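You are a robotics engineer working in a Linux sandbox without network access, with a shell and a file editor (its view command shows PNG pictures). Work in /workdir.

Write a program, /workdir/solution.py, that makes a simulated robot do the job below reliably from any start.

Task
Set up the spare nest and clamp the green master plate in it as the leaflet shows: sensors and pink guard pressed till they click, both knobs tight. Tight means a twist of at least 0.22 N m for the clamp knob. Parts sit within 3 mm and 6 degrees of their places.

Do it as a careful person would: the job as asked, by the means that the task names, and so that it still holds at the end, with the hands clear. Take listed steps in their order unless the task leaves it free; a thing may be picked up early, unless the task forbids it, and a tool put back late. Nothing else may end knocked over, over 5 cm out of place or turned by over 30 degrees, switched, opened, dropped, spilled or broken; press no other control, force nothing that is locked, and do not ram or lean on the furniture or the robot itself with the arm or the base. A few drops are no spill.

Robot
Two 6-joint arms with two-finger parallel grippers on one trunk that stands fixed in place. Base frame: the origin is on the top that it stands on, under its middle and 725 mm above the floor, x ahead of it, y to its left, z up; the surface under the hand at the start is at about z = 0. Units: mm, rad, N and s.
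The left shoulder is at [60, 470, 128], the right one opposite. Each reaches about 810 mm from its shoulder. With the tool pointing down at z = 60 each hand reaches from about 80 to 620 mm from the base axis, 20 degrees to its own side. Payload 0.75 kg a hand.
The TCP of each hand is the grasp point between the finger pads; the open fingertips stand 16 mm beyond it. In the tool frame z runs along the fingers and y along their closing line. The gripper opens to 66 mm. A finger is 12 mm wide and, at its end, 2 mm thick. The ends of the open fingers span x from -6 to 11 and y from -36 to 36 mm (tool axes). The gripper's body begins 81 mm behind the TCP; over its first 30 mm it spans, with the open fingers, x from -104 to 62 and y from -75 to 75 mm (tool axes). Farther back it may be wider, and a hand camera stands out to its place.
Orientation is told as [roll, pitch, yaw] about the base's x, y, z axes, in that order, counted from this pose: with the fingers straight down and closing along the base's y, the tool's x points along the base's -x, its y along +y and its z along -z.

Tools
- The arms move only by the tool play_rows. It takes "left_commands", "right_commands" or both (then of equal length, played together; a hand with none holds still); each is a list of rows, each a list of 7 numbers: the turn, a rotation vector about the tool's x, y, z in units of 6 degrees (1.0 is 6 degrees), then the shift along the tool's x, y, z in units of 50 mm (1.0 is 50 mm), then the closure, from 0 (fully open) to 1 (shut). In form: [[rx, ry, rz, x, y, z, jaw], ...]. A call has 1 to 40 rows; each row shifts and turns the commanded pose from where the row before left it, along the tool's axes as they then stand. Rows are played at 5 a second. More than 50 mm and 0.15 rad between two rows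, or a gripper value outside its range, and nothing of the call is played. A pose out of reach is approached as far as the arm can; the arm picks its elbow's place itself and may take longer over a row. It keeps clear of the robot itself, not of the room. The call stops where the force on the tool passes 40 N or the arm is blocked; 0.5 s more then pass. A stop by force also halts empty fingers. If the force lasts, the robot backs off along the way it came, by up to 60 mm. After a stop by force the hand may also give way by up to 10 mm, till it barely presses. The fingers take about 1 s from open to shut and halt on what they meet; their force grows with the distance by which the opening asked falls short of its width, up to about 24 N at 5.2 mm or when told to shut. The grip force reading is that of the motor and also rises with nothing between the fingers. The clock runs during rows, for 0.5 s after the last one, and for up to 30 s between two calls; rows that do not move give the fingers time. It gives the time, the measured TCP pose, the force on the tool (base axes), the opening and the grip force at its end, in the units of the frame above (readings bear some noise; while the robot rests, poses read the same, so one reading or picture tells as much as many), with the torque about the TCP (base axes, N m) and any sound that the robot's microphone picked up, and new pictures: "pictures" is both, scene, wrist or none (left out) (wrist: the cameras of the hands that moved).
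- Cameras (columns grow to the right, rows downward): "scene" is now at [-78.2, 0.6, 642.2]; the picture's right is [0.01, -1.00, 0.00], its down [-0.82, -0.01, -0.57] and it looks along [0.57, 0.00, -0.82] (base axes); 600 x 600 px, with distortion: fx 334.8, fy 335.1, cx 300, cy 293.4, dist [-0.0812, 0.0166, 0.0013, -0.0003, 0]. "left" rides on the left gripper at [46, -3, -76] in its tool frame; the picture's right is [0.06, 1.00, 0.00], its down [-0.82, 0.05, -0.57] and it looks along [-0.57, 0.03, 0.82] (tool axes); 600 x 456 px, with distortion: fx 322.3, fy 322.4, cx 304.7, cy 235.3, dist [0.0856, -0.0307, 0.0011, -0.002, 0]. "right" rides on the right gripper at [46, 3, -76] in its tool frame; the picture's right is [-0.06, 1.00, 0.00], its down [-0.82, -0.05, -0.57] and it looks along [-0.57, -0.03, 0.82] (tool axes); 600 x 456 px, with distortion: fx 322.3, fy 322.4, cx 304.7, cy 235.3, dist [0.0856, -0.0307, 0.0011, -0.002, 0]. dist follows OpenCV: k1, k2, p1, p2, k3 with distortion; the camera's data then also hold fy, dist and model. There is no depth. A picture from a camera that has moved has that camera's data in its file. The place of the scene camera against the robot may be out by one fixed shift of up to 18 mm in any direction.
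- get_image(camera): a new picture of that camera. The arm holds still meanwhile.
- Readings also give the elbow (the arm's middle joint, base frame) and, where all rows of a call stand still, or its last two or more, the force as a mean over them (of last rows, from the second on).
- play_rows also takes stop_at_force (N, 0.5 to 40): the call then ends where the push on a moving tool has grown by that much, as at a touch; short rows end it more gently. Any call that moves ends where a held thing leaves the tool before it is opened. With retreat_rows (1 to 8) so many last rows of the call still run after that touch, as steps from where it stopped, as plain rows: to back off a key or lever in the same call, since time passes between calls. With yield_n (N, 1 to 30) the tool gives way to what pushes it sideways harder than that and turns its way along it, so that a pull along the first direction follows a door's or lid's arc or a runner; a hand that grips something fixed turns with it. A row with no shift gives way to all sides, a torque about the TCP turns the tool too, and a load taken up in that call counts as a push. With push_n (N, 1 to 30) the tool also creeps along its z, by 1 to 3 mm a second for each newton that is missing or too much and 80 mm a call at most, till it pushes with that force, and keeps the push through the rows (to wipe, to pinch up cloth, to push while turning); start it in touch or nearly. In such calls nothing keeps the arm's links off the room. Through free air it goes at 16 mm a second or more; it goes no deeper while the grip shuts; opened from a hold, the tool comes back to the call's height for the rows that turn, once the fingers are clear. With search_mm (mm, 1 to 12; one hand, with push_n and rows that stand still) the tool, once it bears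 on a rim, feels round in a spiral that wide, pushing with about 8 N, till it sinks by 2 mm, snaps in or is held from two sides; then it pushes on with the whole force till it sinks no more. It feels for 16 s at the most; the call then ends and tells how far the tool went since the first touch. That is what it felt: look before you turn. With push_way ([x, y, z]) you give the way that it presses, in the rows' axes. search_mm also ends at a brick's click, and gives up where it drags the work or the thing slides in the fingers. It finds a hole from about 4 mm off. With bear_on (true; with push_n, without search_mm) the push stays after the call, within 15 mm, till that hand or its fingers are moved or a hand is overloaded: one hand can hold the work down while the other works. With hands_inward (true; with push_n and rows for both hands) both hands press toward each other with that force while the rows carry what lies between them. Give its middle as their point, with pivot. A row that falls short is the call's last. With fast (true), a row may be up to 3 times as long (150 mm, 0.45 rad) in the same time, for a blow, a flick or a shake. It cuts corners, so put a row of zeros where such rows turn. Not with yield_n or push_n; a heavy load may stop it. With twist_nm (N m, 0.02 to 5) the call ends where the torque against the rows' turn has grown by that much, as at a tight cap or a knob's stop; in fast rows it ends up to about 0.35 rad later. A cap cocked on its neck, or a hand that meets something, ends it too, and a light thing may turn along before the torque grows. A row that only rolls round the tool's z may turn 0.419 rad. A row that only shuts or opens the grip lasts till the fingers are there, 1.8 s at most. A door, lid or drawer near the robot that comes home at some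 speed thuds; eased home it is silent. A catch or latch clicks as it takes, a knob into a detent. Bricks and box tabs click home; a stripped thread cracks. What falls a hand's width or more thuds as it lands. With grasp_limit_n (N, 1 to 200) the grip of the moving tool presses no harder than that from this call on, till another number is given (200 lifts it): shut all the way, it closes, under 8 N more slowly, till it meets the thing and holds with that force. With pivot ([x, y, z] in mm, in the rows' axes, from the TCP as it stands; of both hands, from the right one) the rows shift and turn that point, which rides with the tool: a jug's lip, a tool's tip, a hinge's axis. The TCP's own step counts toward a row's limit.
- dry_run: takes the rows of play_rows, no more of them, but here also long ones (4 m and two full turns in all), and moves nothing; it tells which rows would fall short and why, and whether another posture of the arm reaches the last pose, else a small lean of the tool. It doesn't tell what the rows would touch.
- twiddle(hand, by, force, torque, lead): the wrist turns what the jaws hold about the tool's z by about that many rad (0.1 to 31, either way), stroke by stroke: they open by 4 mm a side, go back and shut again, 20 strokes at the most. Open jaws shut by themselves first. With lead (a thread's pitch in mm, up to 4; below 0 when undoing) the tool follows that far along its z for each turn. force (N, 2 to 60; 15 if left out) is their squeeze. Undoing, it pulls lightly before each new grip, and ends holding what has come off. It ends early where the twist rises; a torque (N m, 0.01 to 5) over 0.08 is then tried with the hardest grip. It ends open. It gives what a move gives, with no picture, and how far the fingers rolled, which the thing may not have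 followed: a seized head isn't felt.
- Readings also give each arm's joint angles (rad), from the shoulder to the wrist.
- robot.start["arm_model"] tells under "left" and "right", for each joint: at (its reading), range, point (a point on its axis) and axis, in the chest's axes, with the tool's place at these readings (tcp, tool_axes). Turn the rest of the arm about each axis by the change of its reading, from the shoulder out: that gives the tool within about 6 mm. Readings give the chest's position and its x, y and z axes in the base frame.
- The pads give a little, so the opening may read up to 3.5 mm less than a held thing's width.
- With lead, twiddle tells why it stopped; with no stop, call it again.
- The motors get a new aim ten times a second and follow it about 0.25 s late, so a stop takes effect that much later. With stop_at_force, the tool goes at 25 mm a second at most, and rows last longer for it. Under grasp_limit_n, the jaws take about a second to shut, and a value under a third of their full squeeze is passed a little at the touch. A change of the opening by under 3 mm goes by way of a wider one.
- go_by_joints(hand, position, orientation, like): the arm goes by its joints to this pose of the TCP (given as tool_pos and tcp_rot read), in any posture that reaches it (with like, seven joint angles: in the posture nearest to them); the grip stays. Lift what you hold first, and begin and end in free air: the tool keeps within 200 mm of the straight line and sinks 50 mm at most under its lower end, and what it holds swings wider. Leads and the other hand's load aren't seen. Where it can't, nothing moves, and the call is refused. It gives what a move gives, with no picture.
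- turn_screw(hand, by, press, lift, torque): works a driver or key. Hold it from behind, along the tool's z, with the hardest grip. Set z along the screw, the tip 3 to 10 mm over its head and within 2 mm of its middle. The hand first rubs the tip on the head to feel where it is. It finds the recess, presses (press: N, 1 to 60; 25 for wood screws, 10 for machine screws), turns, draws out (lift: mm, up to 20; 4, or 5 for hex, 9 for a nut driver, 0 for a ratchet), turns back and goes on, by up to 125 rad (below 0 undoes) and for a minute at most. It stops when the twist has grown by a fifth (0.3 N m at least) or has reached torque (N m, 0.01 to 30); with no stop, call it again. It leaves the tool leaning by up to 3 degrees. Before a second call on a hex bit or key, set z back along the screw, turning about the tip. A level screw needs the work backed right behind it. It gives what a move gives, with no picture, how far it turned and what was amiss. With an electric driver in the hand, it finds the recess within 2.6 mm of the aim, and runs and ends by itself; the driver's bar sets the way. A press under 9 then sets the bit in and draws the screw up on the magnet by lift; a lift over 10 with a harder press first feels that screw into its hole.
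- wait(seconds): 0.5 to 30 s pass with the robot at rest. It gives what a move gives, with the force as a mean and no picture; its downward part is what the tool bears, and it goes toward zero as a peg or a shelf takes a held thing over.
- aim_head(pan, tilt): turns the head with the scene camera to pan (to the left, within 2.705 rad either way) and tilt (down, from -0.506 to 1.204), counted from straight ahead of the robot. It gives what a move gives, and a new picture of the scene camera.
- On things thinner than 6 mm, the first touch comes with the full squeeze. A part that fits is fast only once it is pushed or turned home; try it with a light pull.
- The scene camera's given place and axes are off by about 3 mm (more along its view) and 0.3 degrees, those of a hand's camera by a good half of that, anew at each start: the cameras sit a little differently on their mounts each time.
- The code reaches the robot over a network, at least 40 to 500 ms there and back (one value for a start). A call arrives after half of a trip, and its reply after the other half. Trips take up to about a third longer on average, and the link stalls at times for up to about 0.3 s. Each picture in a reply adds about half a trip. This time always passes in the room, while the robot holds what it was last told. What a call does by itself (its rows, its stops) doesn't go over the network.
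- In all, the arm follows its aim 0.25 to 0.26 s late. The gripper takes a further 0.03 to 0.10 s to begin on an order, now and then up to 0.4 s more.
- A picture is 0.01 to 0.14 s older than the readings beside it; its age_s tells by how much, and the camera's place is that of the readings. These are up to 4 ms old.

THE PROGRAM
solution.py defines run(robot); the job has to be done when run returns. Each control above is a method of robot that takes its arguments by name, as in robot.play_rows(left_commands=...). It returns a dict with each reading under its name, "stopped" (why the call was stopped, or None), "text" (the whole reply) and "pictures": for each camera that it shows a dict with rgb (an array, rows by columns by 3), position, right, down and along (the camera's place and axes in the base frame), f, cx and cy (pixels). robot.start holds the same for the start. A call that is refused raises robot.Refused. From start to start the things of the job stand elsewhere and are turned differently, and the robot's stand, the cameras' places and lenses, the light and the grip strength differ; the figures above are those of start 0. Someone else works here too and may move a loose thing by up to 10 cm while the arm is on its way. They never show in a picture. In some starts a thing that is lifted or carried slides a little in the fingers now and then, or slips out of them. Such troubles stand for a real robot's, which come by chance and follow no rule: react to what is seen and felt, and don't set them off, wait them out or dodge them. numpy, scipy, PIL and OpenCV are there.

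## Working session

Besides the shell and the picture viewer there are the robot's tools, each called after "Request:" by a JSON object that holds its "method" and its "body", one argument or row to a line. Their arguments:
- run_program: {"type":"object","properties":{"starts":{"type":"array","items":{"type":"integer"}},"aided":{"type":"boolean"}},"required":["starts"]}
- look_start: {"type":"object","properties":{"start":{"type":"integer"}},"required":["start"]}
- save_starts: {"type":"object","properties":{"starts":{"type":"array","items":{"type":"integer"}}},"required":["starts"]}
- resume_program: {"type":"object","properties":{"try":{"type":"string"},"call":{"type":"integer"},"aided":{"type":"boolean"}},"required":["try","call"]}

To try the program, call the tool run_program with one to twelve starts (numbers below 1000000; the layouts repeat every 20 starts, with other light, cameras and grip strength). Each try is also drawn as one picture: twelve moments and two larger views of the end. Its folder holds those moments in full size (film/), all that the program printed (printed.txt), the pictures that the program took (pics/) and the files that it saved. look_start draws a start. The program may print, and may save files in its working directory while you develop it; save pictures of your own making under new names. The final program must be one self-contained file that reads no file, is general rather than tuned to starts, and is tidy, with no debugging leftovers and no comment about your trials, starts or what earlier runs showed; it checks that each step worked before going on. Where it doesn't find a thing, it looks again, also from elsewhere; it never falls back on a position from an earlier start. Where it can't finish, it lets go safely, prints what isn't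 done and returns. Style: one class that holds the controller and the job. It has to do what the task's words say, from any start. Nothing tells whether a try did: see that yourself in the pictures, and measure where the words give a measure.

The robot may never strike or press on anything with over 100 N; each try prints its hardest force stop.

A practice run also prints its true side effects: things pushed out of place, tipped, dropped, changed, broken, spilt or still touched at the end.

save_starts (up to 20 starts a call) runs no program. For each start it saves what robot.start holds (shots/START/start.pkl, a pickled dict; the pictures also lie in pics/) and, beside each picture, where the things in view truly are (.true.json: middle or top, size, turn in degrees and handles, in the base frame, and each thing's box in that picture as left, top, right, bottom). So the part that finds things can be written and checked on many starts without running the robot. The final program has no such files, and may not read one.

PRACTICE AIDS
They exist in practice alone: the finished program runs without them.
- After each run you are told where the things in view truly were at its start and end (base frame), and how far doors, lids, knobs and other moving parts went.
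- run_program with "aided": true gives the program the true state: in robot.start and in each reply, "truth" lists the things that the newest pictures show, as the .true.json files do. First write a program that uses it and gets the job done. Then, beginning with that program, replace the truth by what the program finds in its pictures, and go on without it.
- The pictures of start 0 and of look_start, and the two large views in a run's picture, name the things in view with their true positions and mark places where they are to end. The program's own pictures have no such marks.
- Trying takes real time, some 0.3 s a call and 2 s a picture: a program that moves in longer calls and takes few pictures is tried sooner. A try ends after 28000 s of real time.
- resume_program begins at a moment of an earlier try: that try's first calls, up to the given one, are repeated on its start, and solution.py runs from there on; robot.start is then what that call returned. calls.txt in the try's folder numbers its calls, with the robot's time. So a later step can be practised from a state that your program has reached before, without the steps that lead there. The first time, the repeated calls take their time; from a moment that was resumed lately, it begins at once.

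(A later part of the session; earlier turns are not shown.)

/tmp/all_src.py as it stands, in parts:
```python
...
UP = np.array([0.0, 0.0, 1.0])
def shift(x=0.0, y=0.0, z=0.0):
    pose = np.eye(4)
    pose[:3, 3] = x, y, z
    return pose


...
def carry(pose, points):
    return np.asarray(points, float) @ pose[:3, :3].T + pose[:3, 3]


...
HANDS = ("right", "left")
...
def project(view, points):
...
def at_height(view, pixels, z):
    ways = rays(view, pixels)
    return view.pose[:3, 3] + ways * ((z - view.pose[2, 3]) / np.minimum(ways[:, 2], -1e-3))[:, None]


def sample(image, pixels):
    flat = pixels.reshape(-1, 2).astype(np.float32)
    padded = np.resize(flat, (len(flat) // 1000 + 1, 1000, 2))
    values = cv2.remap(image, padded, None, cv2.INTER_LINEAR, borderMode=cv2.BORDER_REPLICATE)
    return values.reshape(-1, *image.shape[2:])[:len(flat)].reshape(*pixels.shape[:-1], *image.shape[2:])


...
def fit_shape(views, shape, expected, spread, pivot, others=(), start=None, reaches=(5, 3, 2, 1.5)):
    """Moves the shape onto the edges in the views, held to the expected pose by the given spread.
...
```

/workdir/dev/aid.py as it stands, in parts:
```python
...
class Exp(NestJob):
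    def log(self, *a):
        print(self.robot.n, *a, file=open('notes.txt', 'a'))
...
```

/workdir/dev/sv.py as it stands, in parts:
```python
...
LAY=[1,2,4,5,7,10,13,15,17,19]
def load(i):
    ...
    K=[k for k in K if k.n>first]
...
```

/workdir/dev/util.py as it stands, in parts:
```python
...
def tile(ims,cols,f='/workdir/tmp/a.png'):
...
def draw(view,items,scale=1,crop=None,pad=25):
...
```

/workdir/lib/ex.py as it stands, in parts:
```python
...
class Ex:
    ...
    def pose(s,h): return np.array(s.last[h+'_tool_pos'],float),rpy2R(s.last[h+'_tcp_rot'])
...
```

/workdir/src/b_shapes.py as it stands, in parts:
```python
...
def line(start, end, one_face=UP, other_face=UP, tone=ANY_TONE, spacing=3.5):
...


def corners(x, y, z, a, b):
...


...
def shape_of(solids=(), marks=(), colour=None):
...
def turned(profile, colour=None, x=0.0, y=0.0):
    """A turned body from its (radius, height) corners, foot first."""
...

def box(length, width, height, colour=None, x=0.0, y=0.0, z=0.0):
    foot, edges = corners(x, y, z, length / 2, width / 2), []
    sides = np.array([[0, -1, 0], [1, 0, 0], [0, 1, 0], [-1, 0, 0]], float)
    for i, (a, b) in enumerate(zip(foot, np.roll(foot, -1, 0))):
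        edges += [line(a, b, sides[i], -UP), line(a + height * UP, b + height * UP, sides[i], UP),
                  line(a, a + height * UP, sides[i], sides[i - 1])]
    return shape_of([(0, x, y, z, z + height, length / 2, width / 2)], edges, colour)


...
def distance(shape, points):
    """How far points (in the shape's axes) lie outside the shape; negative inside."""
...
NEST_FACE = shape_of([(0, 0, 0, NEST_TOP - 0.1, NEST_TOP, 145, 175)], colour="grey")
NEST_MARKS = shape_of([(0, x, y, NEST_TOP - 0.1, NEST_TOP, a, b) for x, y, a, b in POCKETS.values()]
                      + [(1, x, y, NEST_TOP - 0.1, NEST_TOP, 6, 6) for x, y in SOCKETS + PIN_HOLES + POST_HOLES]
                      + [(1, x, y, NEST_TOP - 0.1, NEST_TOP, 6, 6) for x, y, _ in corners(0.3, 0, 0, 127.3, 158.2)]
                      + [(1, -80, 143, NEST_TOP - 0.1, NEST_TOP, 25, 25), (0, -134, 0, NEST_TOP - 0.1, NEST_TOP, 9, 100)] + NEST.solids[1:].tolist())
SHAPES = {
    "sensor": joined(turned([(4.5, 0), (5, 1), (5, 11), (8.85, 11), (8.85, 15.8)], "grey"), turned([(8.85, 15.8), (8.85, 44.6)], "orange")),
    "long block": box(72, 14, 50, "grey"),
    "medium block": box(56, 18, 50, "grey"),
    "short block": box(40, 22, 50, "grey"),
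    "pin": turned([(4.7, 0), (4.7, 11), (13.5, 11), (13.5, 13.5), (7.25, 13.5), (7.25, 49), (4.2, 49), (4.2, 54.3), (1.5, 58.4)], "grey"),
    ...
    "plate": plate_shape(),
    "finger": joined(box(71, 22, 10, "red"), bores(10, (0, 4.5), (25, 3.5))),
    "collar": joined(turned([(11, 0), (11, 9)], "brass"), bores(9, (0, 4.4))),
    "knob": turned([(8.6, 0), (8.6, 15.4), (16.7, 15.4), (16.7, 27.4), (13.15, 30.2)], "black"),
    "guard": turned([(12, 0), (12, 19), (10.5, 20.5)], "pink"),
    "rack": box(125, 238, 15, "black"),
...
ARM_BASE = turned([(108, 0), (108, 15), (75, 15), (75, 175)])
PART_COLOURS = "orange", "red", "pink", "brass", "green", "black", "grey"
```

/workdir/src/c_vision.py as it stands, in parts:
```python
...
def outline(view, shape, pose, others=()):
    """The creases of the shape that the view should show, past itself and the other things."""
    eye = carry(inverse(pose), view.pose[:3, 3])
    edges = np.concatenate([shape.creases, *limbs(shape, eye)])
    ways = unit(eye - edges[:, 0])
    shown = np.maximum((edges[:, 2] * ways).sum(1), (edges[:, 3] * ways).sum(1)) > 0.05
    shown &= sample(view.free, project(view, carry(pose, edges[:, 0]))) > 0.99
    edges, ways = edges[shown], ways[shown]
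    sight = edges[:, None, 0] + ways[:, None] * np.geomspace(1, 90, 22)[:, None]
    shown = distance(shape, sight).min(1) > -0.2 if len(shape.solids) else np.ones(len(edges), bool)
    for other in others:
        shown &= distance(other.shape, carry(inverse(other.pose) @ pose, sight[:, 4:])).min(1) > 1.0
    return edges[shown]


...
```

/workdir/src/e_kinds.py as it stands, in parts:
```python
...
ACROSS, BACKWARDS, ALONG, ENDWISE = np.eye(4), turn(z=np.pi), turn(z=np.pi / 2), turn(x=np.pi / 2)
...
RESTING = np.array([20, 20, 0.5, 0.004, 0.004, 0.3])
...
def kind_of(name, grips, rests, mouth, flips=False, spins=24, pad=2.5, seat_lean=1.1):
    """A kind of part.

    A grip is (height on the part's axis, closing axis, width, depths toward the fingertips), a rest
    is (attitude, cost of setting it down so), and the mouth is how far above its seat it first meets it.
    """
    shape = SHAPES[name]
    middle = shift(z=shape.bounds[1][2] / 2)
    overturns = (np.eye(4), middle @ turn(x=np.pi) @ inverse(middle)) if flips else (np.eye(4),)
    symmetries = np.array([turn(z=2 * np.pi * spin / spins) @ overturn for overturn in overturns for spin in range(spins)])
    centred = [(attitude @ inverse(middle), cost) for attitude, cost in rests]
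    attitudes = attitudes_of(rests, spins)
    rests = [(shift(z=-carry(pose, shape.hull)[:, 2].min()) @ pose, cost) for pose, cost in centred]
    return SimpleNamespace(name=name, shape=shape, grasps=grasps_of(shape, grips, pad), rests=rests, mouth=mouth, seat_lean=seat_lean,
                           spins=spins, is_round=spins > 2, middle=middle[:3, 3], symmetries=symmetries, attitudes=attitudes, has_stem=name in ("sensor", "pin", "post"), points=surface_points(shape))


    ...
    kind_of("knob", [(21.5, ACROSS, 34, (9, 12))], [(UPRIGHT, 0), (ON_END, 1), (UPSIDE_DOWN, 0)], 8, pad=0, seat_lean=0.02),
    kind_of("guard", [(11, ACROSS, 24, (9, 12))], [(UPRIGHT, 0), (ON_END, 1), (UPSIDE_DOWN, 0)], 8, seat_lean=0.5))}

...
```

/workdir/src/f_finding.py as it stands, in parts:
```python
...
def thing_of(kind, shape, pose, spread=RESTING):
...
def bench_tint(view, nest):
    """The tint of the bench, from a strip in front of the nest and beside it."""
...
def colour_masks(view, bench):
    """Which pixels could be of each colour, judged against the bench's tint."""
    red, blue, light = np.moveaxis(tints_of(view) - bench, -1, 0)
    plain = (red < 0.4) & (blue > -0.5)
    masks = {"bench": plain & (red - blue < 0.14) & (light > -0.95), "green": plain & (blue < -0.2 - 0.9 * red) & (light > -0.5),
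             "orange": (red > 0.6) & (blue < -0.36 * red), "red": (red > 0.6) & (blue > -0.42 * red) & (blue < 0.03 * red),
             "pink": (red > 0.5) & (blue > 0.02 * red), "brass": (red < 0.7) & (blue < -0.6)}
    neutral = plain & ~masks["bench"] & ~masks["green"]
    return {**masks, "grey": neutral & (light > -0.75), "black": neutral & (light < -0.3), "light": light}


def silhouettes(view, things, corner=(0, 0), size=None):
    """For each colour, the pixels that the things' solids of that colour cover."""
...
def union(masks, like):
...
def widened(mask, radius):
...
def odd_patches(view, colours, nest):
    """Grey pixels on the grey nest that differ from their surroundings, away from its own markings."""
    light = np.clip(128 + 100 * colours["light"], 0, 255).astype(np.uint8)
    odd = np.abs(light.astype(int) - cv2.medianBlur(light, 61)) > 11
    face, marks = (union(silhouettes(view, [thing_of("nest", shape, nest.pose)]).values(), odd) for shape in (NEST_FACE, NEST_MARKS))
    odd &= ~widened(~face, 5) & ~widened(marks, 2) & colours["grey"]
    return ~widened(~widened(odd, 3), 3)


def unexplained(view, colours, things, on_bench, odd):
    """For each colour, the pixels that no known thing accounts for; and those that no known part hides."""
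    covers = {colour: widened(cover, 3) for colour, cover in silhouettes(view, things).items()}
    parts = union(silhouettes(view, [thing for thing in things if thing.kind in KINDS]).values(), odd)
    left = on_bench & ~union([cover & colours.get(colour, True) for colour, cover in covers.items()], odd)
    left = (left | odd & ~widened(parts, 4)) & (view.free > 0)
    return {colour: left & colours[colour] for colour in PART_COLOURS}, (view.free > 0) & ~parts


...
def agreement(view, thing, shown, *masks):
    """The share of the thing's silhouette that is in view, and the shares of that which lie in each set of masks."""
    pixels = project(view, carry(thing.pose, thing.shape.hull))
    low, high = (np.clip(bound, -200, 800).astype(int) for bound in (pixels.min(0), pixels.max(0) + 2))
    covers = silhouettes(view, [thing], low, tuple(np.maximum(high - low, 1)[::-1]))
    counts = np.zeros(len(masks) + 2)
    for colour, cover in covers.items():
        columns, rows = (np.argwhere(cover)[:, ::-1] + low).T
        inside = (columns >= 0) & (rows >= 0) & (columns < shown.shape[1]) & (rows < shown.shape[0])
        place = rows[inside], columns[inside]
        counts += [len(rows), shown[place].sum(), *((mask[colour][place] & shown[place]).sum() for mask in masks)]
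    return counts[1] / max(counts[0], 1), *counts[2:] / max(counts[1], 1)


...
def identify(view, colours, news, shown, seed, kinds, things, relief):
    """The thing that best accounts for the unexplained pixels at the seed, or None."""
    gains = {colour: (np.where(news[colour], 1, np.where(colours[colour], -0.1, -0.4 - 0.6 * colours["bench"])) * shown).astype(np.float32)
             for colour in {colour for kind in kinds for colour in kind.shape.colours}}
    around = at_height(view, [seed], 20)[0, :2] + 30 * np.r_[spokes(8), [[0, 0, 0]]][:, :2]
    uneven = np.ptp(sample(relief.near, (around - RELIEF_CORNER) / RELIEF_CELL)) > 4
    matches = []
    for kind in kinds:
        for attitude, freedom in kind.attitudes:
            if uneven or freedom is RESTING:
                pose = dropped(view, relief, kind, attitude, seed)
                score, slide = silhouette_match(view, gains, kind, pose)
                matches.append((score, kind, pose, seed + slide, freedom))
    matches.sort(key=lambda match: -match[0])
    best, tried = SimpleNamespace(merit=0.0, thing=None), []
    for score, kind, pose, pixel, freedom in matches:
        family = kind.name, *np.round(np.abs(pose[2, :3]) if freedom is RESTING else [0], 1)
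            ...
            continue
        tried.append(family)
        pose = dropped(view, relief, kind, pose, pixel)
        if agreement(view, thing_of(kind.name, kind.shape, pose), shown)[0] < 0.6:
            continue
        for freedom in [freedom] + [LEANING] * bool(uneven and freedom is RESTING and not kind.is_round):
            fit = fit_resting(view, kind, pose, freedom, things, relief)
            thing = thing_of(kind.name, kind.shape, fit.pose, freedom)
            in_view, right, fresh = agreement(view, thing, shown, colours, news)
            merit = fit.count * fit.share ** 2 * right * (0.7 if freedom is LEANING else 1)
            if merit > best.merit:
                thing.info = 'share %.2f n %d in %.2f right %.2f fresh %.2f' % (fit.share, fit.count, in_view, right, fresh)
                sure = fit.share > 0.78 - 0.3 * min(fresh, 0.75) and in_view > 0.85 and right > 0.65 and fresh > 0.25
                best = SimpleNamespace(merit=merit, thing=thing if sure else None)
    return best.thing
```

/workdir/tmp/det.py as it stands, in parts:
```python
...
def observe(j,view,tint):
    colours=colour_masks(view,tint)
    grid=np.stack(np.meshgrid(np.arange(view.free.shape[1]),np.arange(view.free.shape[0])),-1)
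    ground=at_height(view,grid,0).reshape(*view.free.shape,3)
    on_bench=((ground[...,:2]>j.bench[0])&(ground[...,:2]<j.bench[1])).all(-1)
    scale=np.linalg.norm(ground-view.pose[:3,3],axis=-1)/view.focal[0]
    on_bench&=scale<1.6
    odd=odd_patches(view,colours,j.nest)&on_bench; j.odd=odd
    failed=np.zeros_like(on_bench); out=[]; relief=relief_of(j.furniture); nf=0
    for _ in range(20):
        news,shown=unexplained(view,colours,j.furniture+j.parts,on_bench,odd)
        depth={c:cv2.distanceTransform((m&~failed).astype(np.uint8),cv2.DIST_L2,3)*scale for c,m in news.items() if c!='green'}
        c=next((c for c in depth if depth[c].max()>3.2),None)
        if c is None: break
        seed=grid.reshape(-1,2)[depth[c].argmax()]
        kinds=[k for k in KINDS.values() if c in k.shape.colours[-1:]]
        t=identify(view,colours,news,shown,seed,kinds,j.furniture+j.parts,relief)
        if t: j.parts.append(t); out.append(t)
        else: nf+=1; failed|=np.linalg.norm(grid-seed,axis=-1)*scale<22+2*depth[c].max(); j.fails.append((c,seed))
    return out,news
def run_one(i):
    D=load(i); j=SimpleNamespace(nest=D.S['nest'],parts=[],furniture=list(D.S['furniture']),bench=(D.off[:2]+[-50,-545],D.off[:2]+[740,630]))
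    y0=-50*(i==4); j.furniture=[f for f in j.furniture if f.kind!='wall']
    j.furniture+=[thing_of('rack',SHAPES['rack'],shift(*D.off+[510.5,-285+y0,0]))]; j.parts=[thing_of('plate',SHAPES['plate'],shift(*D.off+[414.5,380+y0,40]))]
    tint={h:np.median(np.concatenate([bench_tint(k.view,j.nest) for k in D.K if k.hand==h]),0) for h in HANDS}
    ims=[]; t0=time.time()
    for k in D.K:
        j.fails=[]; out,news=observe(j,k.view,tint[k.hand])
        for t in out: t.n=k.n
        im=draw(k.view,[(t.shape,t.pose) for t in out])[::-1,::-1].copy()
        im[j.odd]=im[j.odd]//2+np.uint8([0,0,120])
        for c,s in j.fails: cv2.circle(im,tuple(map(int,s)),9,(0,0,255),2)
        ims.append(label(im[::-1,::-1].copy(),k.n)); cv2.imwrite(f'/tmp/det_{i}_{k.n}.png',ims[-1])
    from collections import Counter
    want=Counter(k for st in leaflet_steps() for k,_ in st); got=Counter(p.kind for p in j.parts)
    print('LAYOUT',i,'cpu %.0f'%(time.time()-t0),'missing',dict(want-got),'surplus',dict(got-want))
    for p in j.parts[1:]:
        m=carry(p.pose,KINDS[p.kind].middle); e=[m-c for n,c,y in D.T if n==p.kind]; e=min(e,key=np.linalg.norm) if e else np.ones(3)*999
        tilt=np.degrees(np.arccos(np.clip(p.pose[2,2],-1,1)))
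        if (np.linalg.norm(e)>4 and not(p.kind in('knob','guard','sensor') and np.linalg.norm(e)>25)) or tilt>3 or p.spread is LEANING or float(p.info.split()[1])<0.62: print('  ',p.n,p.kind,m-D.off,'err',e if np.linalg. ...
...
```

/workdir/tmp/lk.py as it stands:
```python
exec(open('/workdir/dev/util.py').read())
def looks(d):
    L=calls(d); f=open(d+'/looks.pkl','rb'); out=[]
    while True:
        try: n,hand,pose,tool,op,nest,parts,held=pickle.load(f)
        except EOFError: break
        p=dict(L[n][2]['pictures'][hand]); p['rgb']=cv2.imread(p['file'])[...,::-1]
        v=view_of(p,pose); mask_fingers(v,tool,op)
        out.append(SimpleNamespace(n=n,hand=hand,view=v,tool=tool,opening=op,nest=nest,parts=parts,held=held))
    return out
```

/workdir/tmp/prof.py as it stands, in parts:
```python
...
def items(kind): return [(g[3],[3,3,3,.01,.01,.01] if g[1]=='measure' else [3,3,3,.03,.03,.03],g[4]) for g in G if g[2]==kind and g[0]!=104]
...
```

```bash
cd /workdir; python - <<'E'
s=open('src/b_shapes.py').read()
s=s.replace('''def box(length, width, height, colour=None, x=0.0, y=0.0, z=0.0):
    foot, edges = corners(x, y, z, length / 2, width / 2), []''','''def box(length, width, height, colour=None, x=0.0, y=0.0, bevel=0.0):
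    foot, rise, edges = corners(x, y, bevel, length / 2 - bevel, width / 2 - bevel), (height - 2 * bevel) * UP, []''')
s=s.replace('''line(a + height * UP, b + height * UP, sides[i], UP),
                  line(a, a + height * UP, sides[i], sides[i - 1])]
    return shape_of([(0, x, y, z, z + height,''','''line(a + rise, b + rise, sides[i], UP), line(a, a + rise, sides[i], sides[i - 1])]
    return shape_of([(0, x, y, 0, height,''')
s=s.replace('50, "grey")','50, "grey", bevel=0.65)').replace('box(71, 22, 10, "red")','box(71, 22, 10, "red", bevel=0.15)')
open('src/b_shapes.py','w').write(s)
s=open('src/c_vision.py').read()
s=s.replace('''    shown = distance(shape, sight).min(1) > -0.2 if len(shape.solids) else np.ones(len(edges), bool)
''','''    shown = np.ones(len(edges), bool)
    if len(shape.solids):
        shown = distance(shape, sight).min(1) > np.clip(distance(shape, edges[:, 0]), -0.7, 0) - 0.2
''')
open('src/c_vision.py','w').write(s)
s=open('tmp/det.py').read()
s=s.replace("else: nf+=1;","else: nf+=1; j.log.append((c,'%.1f'%depth[c].max(),getattr(identify,'last','')));")
s=s.replace("j.fails=[]; out","j.fails=[]; j.log=[]; out").replace("        for t in out: t.n=k.n","        for t in out: t.n=k.n\n        if os.environ.get('V'): print('   v',i,k.n,[t.kind for t in out],j.log)")
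open('tmp/det.py','w').write(s)
s=open('src/f_finding.py').read()
s=s.replace("                sure =","                identify.last = kind.name+' '+thing.info\n                sure =").replace("    matches = []\n","    matches = []\n    identify.last = ''\n")
open('src/f_finding.py','w').write(s)
E
V=1 OMP_NUM_THREADS=1 timeout 500 python -u tmp/det.py 13 | cut -c1-420 | sed 's/share /s/g; s/right /r/g; s/fresh /f/g'
```

```text
   v 13 31 ['finger', 'collar', 'knob'] [('brass', '9.8', 'collar s0.99 n 73 in 1.00 r0.63 f0.63'), ('black', '3.3', ''), ('grey', '7.9', 'post s0.50 n 55 in 1.00 r0.99 f0.29'), ('grey', '3.7', '')]
   v 13 33 ['collar'] [('red', '14.9', ''), ('grey', '10.1', 'post s0.92 n 45 in 0.84 r0.96 f0.86')]
   v 13 35 ['post'] [('black', '3.5', ''), ('grey', '9.7', '')]
   v 13 37 ['post'] [('orange', '10.1', 'sensor s0.75 n 78 in 1.00 r0.60 f0.46'), ('black', '11.3', 'knob s0.49 n 50 in 0.96 r0.50 f0.45'), ('black', '6.9', 'knob s0.45 n 47 in 0.98 r0.49 f0.45'), ('black', '3.3', 'knob s0.41 n 37 in 0.65 r0.40 f0.35'), ('grey', '6.7', 'short block s0.60 n 33 in 0.76 r0.98 f0.37')]
   v 13 39 ['finger'] [('orange', '7.4', 'sensor s0.66 n 75 in 1.00 r0.78 f0.20'), ('black', '4.5', ''), ('grey', '9.5', '')]
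   v 13 41 ['guard', 'pillar'] [('orange', '11.0', 'sensor s0.74 n 79 in 1.00 r0.53 f0.53'), ('black', '20.8', 'knob s0.66 n 60 in 0.81 r0.96 f0.96'), ('black', '17.3', ''), ('black', '6.0', ''), ('black', '4.0', ''), ('grey', '3.7', 'pin s0.28 n 45 in 1.00 r1.00 f0.16')]
   v 13 43 ['long block'] [('orange', '12.3', 'sensor s0.79 n 88 in 1.00 r0.60 f0.60'), ('red', '4.7', ''), ('grey', '17.2', 'short block s0.98 n 50 in 0.79 r0.96 f0.96')]
   v 13 45 ['knob', 'short block', 'pin'] [('orange', '10.1', 'sensor s0.77 n 85 in 1.00 r0.54 f0.54'), ('orange', '5.9', ''), ('red', '6.8', ''), ('grey', '4.2', '')]
   v 13 47 [] [('orange', '9.5', 'sensor s0.79 n 77 in 1.00 r0.50 f0.50'), ('black', '4.0', ''), ('grey', '4.6', 'post s0.38 n 37 in 1.00 r1.00 f0.18')]
   v 13 49 [] [('orange', '6.7', ''), ('orange', '4.4', ''), ('orange', '3.8', ''), ('black', '3.7', '')]
   v 13 51 ['pin'] [('black', '5.7', ''), ('black', '4.3', ''), ('black', '3.9', ''), ('black', '3.5', ''), ('grey', '4.9', ''), ('grey', '4.1', 'pin s0.44 n 71 in 0.62 r0.85 f0.33'), ('grey', '3.8', 'pin s0.15 n 12 in 0.67 r1.00 f0.25'), ('grey', '3.5', 'pin s0.82 n 132 in 1.00 r1.00 f0.24'), ('grey', '3.4', 'post s0.54 n 49 in 1.00 r0.93 f0.19'), ('grey', 
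   v 13 53 [] [('orange', '14.1', 'sensor s0.65 n 40 in 0.82 r0.58 f0.58'), ('black', '16.3', 'knob s0.28 n 31 in 0.95 r0.87 f0.87'), ('black', '11.2', ''), ('black', '7.8', ''), ('black', '4.9', ''), ('black', '4.3', ''), ('grey', '12.4', 'post s0.50 n 25 in 0.71 r0.96 f0.96'), ('grey', '8.2', 'post s0.32 n 23 in 0.63 r0.94 f0.34'), ('grey', '5.8', ''), ('g
   v 13 55 ['medium block'] [('black', '18.5', 'pillar s0.78 n 35 in 0.65 r0.78 f0.78'), ('black', '4.0', ''), ('black', '3.9', ''), ('black', '3.5', ''), ('grey', '5.8', '')]
   v 13 58 ['pillar'] [('orange', '4.2', ''), ('black', '3.7', ''), ('grey', '9.0', '')]
   v 13 60 [] [('orange', '4.2', ''), ('orange', '3.8', ''), ('grey', '34.1', ''), ('grey', '31.5', ''), ('grey', '20.6', ''), ('grey', '8.6', ''), ('grey', '5.5', ''), ('grey', '4.3', 'post s0.46 n 51 in 1.00 r1.00 f0.16'), ('grey', '4.0', ''), ('grey', '4.0', 'pin s0.29 n 43 in 1.00 r1.00 f0.07')]
   v 13 62 [] [('black', '4.7', ''), ('black', '4.1', 'knob s0.38 n 53 in 1.00 r0.40 f0.27'), ('black', '3.3', ''), ('grey', '27.7', ''), ('grey', '19.6', ''), ('grey', '13.8', ''), ('grey', '13.3', ''), ('grey', '11.6', ''), ('grey', '10.0', ''), ('grey', '9.6', 'post s0.46 n 19 in 0.68 r1.00 f0.75'), ('grey', '9.5', 'pin s0.32 n 19 in 0.65 r0.98 f0.42'), ('grey', '6.9', 
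LAYOUT 13 cpu 89 missing {'sensor': 2, 'pin': 1} surplus {}
   41 guard [ 257.99 -226.     11.95] err - tilt 90 [0.5 0. ] s0.60 n 52 in 1.00 r0.90 f0.90
   43 long block [  99.42 -335.87   28.53] err [-3.58  1.13  3.53] tilt 1 [1.5 0.3] s0.93 n 83 in 1.00 r0.96 f0.90
   51 pin [ 520.55 -131.7    20.82] err [-0.45 -0.7  -0.18] tilt 59 [1.5 0.3] s0.61 n 104 in 1.00 r0.94 f0.79
   58 pillar [170.81 117.45  21.3 ] err [-1.19  5.45 -0.7 ] tilt 0 [0.5 0. ] s0.96 n 129 in 1.00 r0.90 f0.90
```

```bash
cd /workdir; sed -i 's/(blue < -0.2 - 0.9 \* red)/(blue < -0.08 - 1.05 * red)/' src/f_finding.py; cat > tmp/t4.py <<'E'
exec(open('/workdir/dev/sv.py').read())
cols={'bench':(120,60,0),'grey':(200,200,200),'black':(0,0,0),'green':(0,200,0),'orange':(0,140,255),'red':(0,0,255),'pink':(255,0,255),'brass':(0,220,220)}
ims=[]
for i,ns in ((13,(41,51,62)),):
    D=load(i); tint={h:np.median(np.concatenate([bench_tint(k.view,D.S['nest']) for k in D.K if k.hand==h]),0) for h in HANDS}
    for k in D.K:
        if k.n in ns:
            C=colour_masks(k.view,tint[k.hand]); im=np.full((456,600,3),(255,255,0),'u1')
            for c in cols: im[C[c]]=cols[c]
            im[C['grey']&C['black']]=100; im[odd_patches(k.view,C,D.S['nest'])]=(255,160,160); im[k.view.free==0]=50
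            ims.append(np.vstack([draw(k.view,[]),im[::-1,::-1]]))
tile(ims,3)
E
python tmp/t4.py
```

```text
(no output)
```

View /workdir/tmp/a.png

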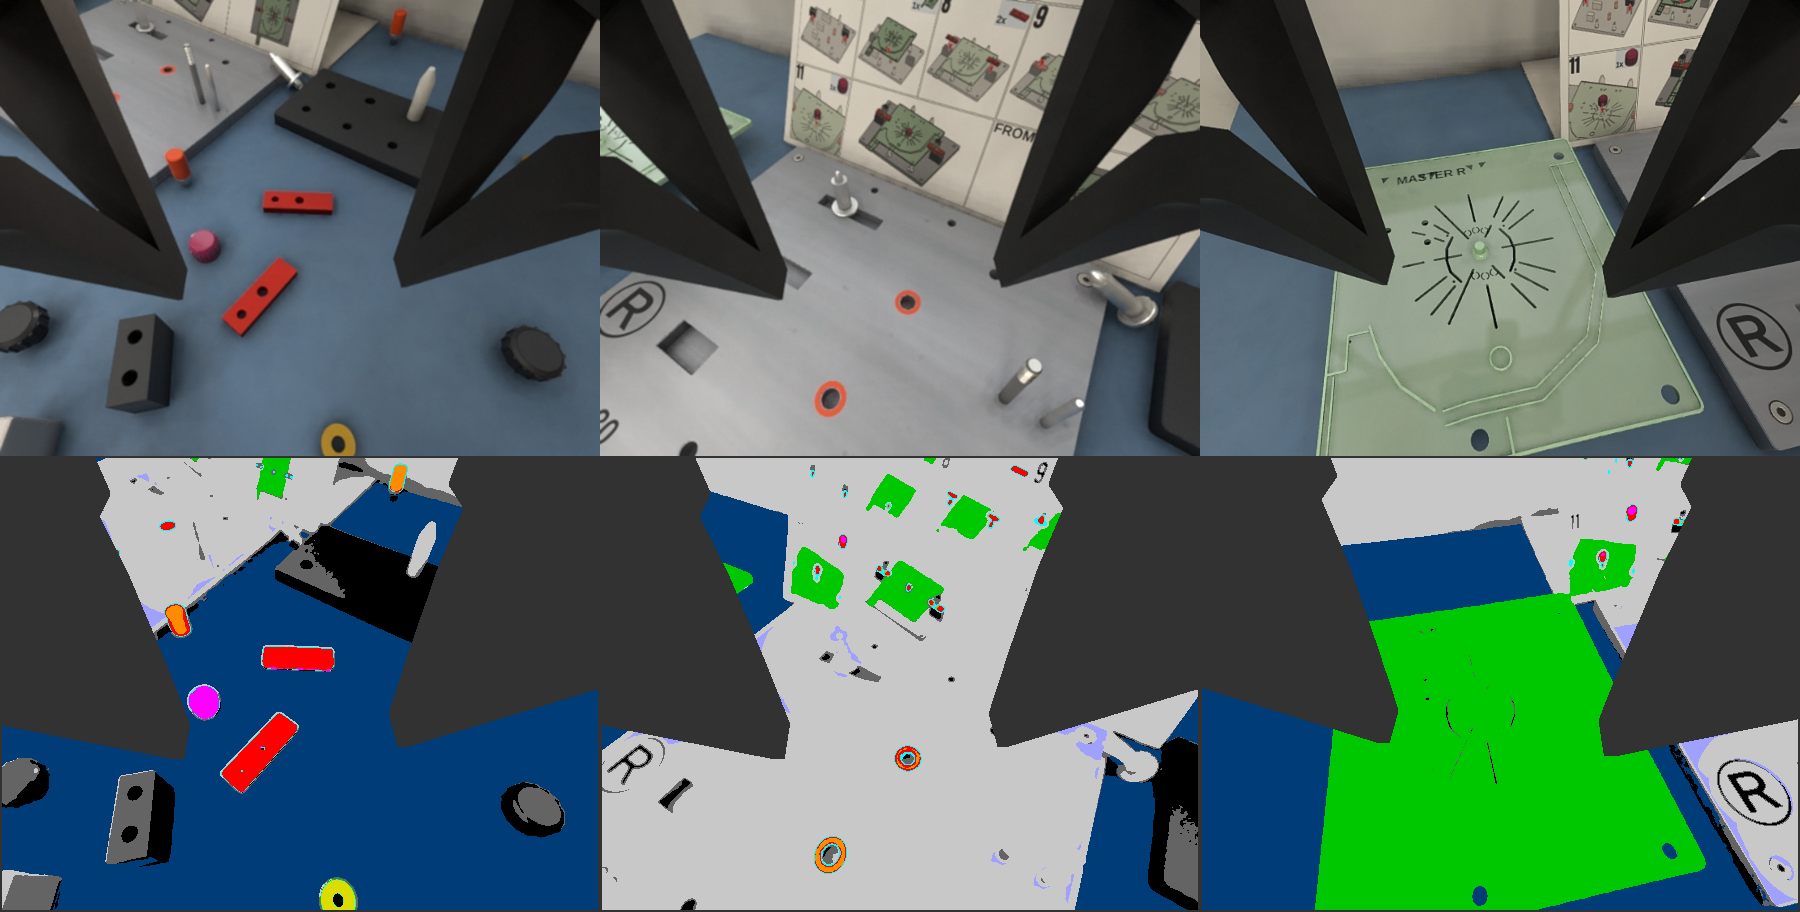

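```bash
cd /workdir; python - <<'E'
s=open('src/f_finding.py').read()
a,b=s.index('    light = np.clip(128'),s.index('def unexplained')
s=s[:a]+'''    light = colours["light"].astype(np.float32)
    face, marks = (union(silhouettes(view, [thing_of("nest", shape, nest.pose)]).values(), light) for shape in (NEST_FACE, NEST_MARKS))
    bare = ~widened(~face | (view.free == 0), 4) & ~widened(marks, 2) & colours["grey"]
    odd = cv2.morphologyEx(light, cv2.MORPH_GRADIENT, np.ones((3, 3))) > 0.09
    for _ in range(2):
        weights = (bare & ~odd).astype(np.float32)
        odd |= np.abs(light - cv2.blur(light * weights, (81, 81)) / (cv2.blur(weights, (81, 81)) + 1e-4)) > 0.15
    return ~widened(~widened(odd & bare, 4), 4)


'''+s[b:]
s=s.replace('''    for colour, cover in covers.items():
        columns, rows = (np.argwhere(cover)[:, ::-1] + low).T
        inside = (columns >= 0) & (rows >= 0) & (columns < shown.shape[1]) & (rows < shown.shape[0])
        place = rows[inside], columns[inside]
        counts += [len(rows), shown[place].sum(), *((mask[colour][place] & shown[place]).sum() for mask in masks)]
    return counts[1] / max(counts[0], 1), *counts[2:] / max(counts[1], 1)
''','''    pixels = np.argwhere(covers.get(colour, 0 * shown)) + low[::-1]
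    seen = pixels[((pixels >= 0) & (pixels < shown.shape)).all(1)]
    seen = tuple(seen[shown[tuple(seen.T)]].T)
    return len(seen[0]) / max(len(pixels), 1), *(mask[seen].sum() / max(len(seen[0]), 1) for mask in masks)
''').replace("    counts = np.zeros(len(masks) + 2)\n","    colour = thing.shape.colours[-1]\n").replace("that which lie in each set of masks","that which lie in each mask")
s=s.replace("agreement(view, thing, shown, colours, news)","agreement(view, thing, shown, colours[kind.colour], news[kind.colour])").replace("fresh > 0.25","fresh > 0.15")
s=s.replace('''"orange": (red > 0.6) & (blue < -0.36 * red)''','''"orange": (red > 0.6) & (blue < -0.3 * red)''')
open('src/f_finding.py','w').write(s)
s=open('src/e_kinds.py').read()
s=s.replace('attitudes=attitudes,','attitudes=attitudes, colour=shape.colours[-1],')
open('src/e_kinds.py','w').write(s)
s=open('src/b_shapes.py').read()
s=s.replace('PART_COLOURS = "orange", "red", "pink", "brass", "green", "black", "grey"','''# The colours of parts, each with the least half width of a patch that could be a part.
PART_COLOURS = {"orange": 5.5, "red": 4.0, "pink": 6.0, "brass": 3.0, "green": 40.0, "black": 6.0, "grey": 3.5}''')
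open('src/b_shapes.py','w').write(s)
s=open('tmp/det.py').read()
s=s.replace("if depth[c].max()>3.2)","if depth[c].max()>PART_COLOURS[c])").replace("if c in k.shape.colours[-1:]]","if news[k.colour][seed[1],seed[0]]]").replace("(m&~failed)","(m&~failed&inner)").replace("    failed=","    inner=~widened(view.free==0,8); failed=")
open('tmp/det.py','w').write(s)
E
cat > tmp/t5.py <<'E'
exec(open('/workdir/dev/sv.py').read())
obs={'guard':[],'knob':[]}
for i in LAY:
    D=load(i); tint={h:np.median(np.concatenate([bench_tint(k.view,D.S['nest']) for k in D.K if k.hand==h]),0) for h in HANDS}
    for k in D.K:
        C=colour_masks(k.view,tint[k.hand])
        for n,col,z in (('guard','pink',11),('knob','black',20)):
            N,lab,st,cen=cv2.connectedComponentsWithStats((C[col]&(k.view.free>0)).astype('u1'))
            for s_,c in zip(st[1:],cen[1:]):
                if 500<s_[4]<4500 and .7<s_[2]/s_[3]<1.4 and s_[4]>.68*s_[2]*s_[3] and len(obs[n])<16:
                    p=at_height(k.view,[c],z)[0]; P=shift(p[0],p[1],0)
                    if (sample(k.view.free,project(k.view,carry(P,SHAPES[n].hull*1.2)))>.9).all() and np.linalg.norm(p-k.view.pose[:3,3])<330:
                        f=fit_shape([k.view],SHAPES[n],P,RESTING,p)
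                        if f.share>.45: obs[n].append((k.view,f.pose,p))
ims=[]
for n,d,mk in (('guard',[12,19,10.5,20.5],lambda d:turned([(d[0],0),(d[0],d[1]),(d[2],d[3])])),('knob',[8.6,15.4,16.7,27.4,13.15,30.2],lambda d:turned([(d[0],0),(d[0],d[1]),(d[2],d[1]),(d[2],d[3]),(d[4],d[5])]))):
    O=obs[n]; d=np.array(d,float)
    def sc(d): return np.mean([fit_shape([v],mk(d),p,RESTING,c,reaches=(3,2,1.5)).share for v,p,c in O])
    s0=sc(d)
    for it in range(3):
        for ax in range(len(d))[::-1]:
            xs=np.array([-.9,0,.9])/(1+it*.7); ys=np.array([sc(d+x*np.eye(len(d))[ax]) for x in xs]); w=np.exp((ys-ys.max())/.01); d[ax]+=(xs*w).sum()/w.sum()
    print(n,len(O),d,'%.2f %.2f'%(s0,sc(d)),flush=True)
    ims+=[draw(v,[(mk(d),fit_shape([v],mk(d),p,RESTING,c).pose)],4,(c,32)) for v,p,c in O[:12:2]]
tile(ims,6)
E
timeout 570 python tmp/t5.py
```

```text
guard 9 [12.7  17.7  10.66 21.59] 0.58 0.82
knob 16 [ 8.06 15.73 16.91 27.76 13.24 30.29] 0.78 0.81
```

View /workdir/tmp/a.png

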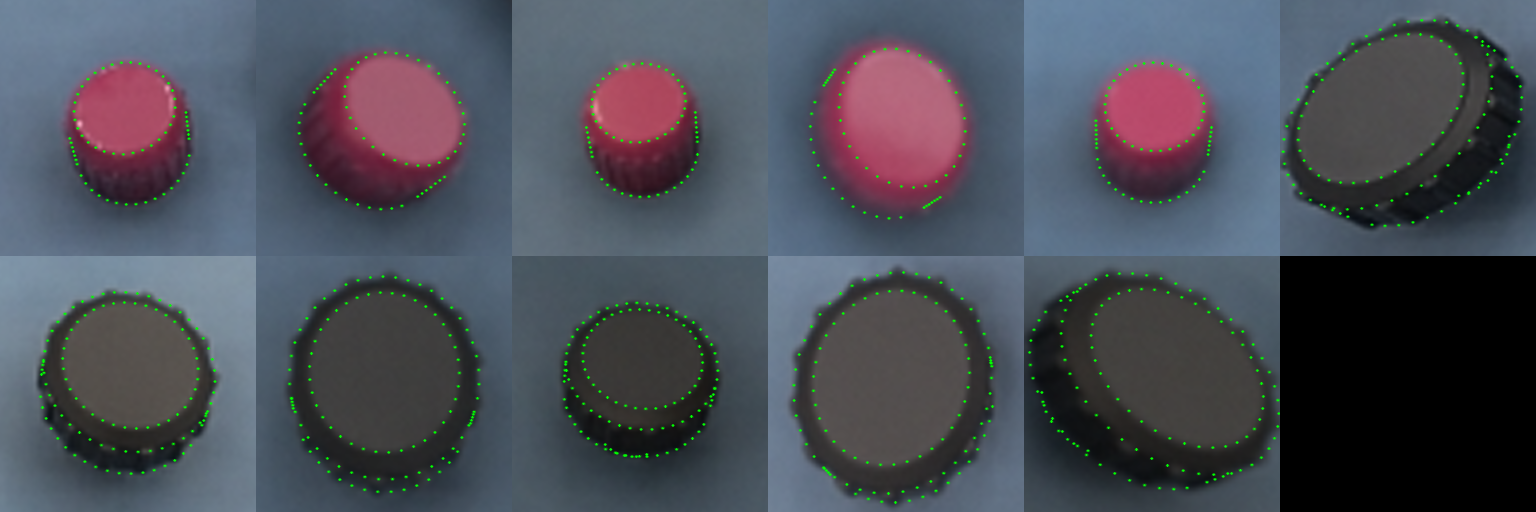

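```bash
cd /workdir; python - <<'E'
s=open('src/b_shapes.py').read()
s=s.replace('turned([(8.6, 0), (8.6, 15.4), (16.7, 15.4), (16.7, 27.4), (13.15, 30.2)], "black")','turned([(8.4, 0), (8.4, 15.7), (16.9, 15.7), (16.9, 27.7), (13.2, 30.3)], "black")')
s=s.replace('turned([(12, 0), (12, 19), (10.5, 20.5)], "pink")','turned([(12.7, 0), (12.7, 17.7), (10.7, 21.6)], "pink")')
open('src/b_shapes.py','w').write(s)
s=open('src/e_kinds.py').read()
s=s.replace('[(11, ACROSS, 24, (9, 12))]','[(11, ACROSS, 25.5, (9, 12))]')
open('src/e_kinds.py','w').write(s)
E
OMP_NUM_THREADS=1 timeout 575 python -u tmp/det.py | sed 's/share /s/g; s/right /r/g; s/fresh /f/g'
```

```text
LAYOUT 1 cpu 69 missing {'pin': 1} surplus {'post': 1}
   29 post [ 511.89 -419.34   28.29] err [-21.11 -50.34 -12.71] tilt 57 [1.5 0.3] s0.84 n 52 in 1.00 r0.81 f0.70
   39 sensor [ 450.68 -143.58   15.35] err [-0.32 -0.58 -0.65] tilt 66 [1.5 0.3] s0.85 n 106 in 1.00 r0.83 f0.83
LAYOUT 2 cpu 70 missing {} surplus {}
   31 post [ 544.08 -365.42   22.85] err [ 11.08   3.58 -18.15] tilt 90 [0.5 0. ] s0.68 n 54 in 1.00 r0.90 f0.39
LAYOUT 4 cpu 64 missing {'pin': 1} surplus {'medium block': 1}
   37 sensor [ 660.34 -237.72   46.05] err [-6.66 -3.72 23.05] tilt 61 [1.5 0.3] s0.71 n 67 in 1.00 r0.85 f0.30
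   37 medium block [ 548.19 -148.51   42.65] err - tilt 10 [1.5 0.3] s0.63 n 43 in 1.00 r0.89 f0.54
LAYOUT 5 cpu 69 missing {} surplus {}
   31 finger [ 404.01 -468.34    4.95] err [-3.99 -0.34 -0.05] tilt 0 [0.5 0. ] s0.87 n 104 in 1.00 r0.86 f0.86
   41 sensor [ 456.83 -147.16   19.96] err - tilt 90 [0.5 0. ] s0.56 n 75 in 1.00 r0.81 f0.81
LAYOUT 7 cpu 48 missing {} surplus {'post': 1}
   31 finger [ 543.79 -445.94    4.97] err [-4.21  0.06 -0.03] tilt 0 [0.5 0. ] s0.88 n 105 in 1.00 r0.78 f0.73
   31 pin [ 391.53 -357.63   11.76] err [-1.47 -2.63  1.76] tilt 104 [0.5 0. ] s0.61 n 106 in 1.00 r0.88 f0.88
   31 post [ 543.97 -366.52   22.95] err [ 10.97   2.48 -18.05] tilt 90 [0.5 0. ] s0.72 n 56 in 1.00 r0.95 f0.25
   60 post [388.31 199.98  45.02] err - tilt 42 [1.5 0.3] s0.83 n 44 in 1.00 r1.00 f0.42
LAYOUT 10 cpu 87 missing {'sensor': 1, 'guard': 1} surplus {}
   29 collar [ 245.66 -327.94    4.48] err [-3.34 -2.94 -0.52] tilt 0 [0.5 0. ] s0.95 n 69 in 1.00 r0.82 f0.82
   29 pillar [ 384.17 -446.04   21.39] err [-3.83 -1.04 -0.61] tilt 0 [0.5 0. ] s0.84 n 113 in 1.00 r0.90 f0.90
   29 post [ 526.04 -370.64   40.45] err [-6.96 -1.64 -0.55] tilt 0 [0.5 0. ] s0.82 n 65 in 1.00 r0.94 f0.30
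   31 long block [ 658.21 -356.12   25.02] err [-8.79 -2.12  0.02] tilt 0 [0.5 0. ] s0.69 n 75 in 1.00 r0.92 f0.91
   33 collar [ 610.16 -446.25    4.44] err [-3.84 -2.25 -0.56] tilt 0 [0.5 0. ] s0.96 n 70 in 1.00 r0.77 f0.77
   33 post [ 530.08 -313.82   40.51] err [-2.92 -2.82 -0.49] tilt 0 [0.5 0. ] s0.84 n 51 in 0.94 r0.96 f0.78
   35 pin [ 576.78 -249.59   34.08] err [-3.22 -3.59  5.08] tilt 0 [0.5 0. ] s0.71 n 117 in 1.00 r0.99 f0.98
   39 sensor [ 405.3  -168.85    8.76] err - tilt 90 [0.5 0. ] s0.69 n 78 in 1.00 r0.75 f0.75
LAYOUT 13 cpu 74 missing {'pin': 1} surplus {'post': 1}
   43 long block [  99.42 -335.87   28.53] err [-3.58  1.13  3.53] tilt 1 [1.5 0.3] s0.93 n 83 in 1.00 r0.96 f0.90
   58 pillar [170.81 117.45  21.3 ] err [-1.19  5.45 -0.7 ] tilt 0 [0.5 0. ] s0.96 n 129 in 1.00 r0.90 f0.90
   60 post [385.92 199.59  45.56] err - tilt 37 [1.5 0.3] s0.67 n 38 in 1.00 r1.00 f0.44
LAYOUT 15 cpu 62 missing {} surplus {'post': 2}
   33 pin [ 624.43 -444.76   29.2 ] err [-4.57 -0.76  0.2 ] tilt 0 [0.5 0. ] s0.68 n 115 in 1.00 r0.79 f0.79
   33 pin [ 647.48 -399.02   29.21] err [-4.52 -1.02  0.21] tilt 0 [0.5 0. ] s0.58 n 101 in 1.00 r0.75 f0.75
   37 finger [ 595.33 -256.34   18.28] err [-6.67 -5.34 13.28] tilt 11 [1.5 0.3] s0.67 n 80 in 1.00 r0.90 f0.90
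   41 sensor [ 263.4  -156.38   22.29] err - tilt 0 [0.5 0. ] s0.58 n 60 in 1.00 r0.69 f0.69
   41 medium block [ 206.8  -352.55   28.03] err [-3.2   0.45  3.03] tilt 90 [0.5 0. ] s0.79 n 54 in 1.00 r0.99 f0.99
   45 post [ -9.23 127.8    7.94] err - tilt 90 [0.5 0. ] s0.67 n 33 in 1.00 r0.83 f0.58
   45 pin [209.7   48.64  11.81] err [-0.3  -2.36  1.81] tilt 104 [0.5 0. ] s0.60 n 96 in 1.00 r0.88 f0.87
   45 post [24.25 71.48  7.95] err - tilt 90 [0.5 0. ] s0.67 n 24 in 1.00 r0.90 f0.39
LAYOUT 17 cpu 61 missing {} surplus {}
   32 long block [ 585.21 -432.2    26.56] err [-1.79 -0.2   1.56] tilt 3 [1.5 0.3] s0.99 n 88 in 1.00 r0.96 f0.93
   36 pin [ 601.82 -332.76   12.41] err [-0.18 -0.76  2.41] tilt 104 [0.5 0. ] s0.66 n 98 in 1.00 r0.88 f0.87
   44 sensor [ 269.6  -161.63    8.8 ] err - tilt 90 [0.5 0. ] s0.66 n 73 in 1.00 r0.82 f0.82
LAYOUT 19 cpu 64 missing {} surplus {}
   31 sensor [ 464.94 -469.6    22.23] err [-5.06 -2.6  -0.77] tilt 0 [0.5 0. ] s0.62 n 68 in 1.00 r0.72 f0.72
   31 finger [ 354.74 -392.73    4.99] err [-3.26 -4.73 -0.01] tilt 0 [0.5 0. ] s0.82 n 97 in 1.00 r0.87 f0.87
   31 pin [ 241.85 -282.47   29.15] err [-3.15 -6.47  0.15] tilt 0 [0.5 0. ] s0.66 n 115 in 1.00 r0.73 f0.73
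   31 post [ 525.92 -372.39   40.42] err [-7.08 -3.39 -0.58] tilt 0 [0.5 0. ] s0.91 n 72 in 1.00 r0.95 f0.29
   35 sensor [ 599.53 -299.41    8.85] err - tilt 90 [0.5 0. ] s0.66 n 79 in 0.87 r0.72 f0.72
   35 post [ 530.08 -316.81   40.45] err [-2.92 -5.81 -0.55] tilt 0 [0.5 0. ] s0.95 n 73 in 1.00 r0.96 f0.77
   37 collar [ 506.96 -148.75    4.51] err [-1.04 -5.75 -0.49] tilt 0 [0.5 0. ] s0.91 n 58 in 1.00 r0.88 f0.88
   37 medium block [ 629.76 -242.42   24.93] err [-3.24 -3.42 -0.07] tilt 0 [0.5 0. ] s0.96 n 92 in 1.00 r0.94 f0.94
   39 collar [ 353.66 -159.45    4.48] err [-1.34 -5.45 -0.52] tilt 0 [0.5 0. ] s0.91 n 67 in 1.00 r0.84 f0.84
   43 pillar [ 224.47 -137.17   21.47] err [ 3.47  2.83 -0.53] tilt 0 [0.5 0. ] s0.85 n 115 in 1.00 r0.88 f0.70
   43 pillar [167.   -72.11  21.43] err [ 2.    3.89 -0.57] tilt 0 [0.5 0. ] s0.84 n 113 in 1.00 r0.77 f0.77/tmp/all_src.py:764: RuntimeWarning: divide by zero encountered in scalar divide
  zoom = min(40 / np.ptp(pixels, axis=0).max(), 1)
```

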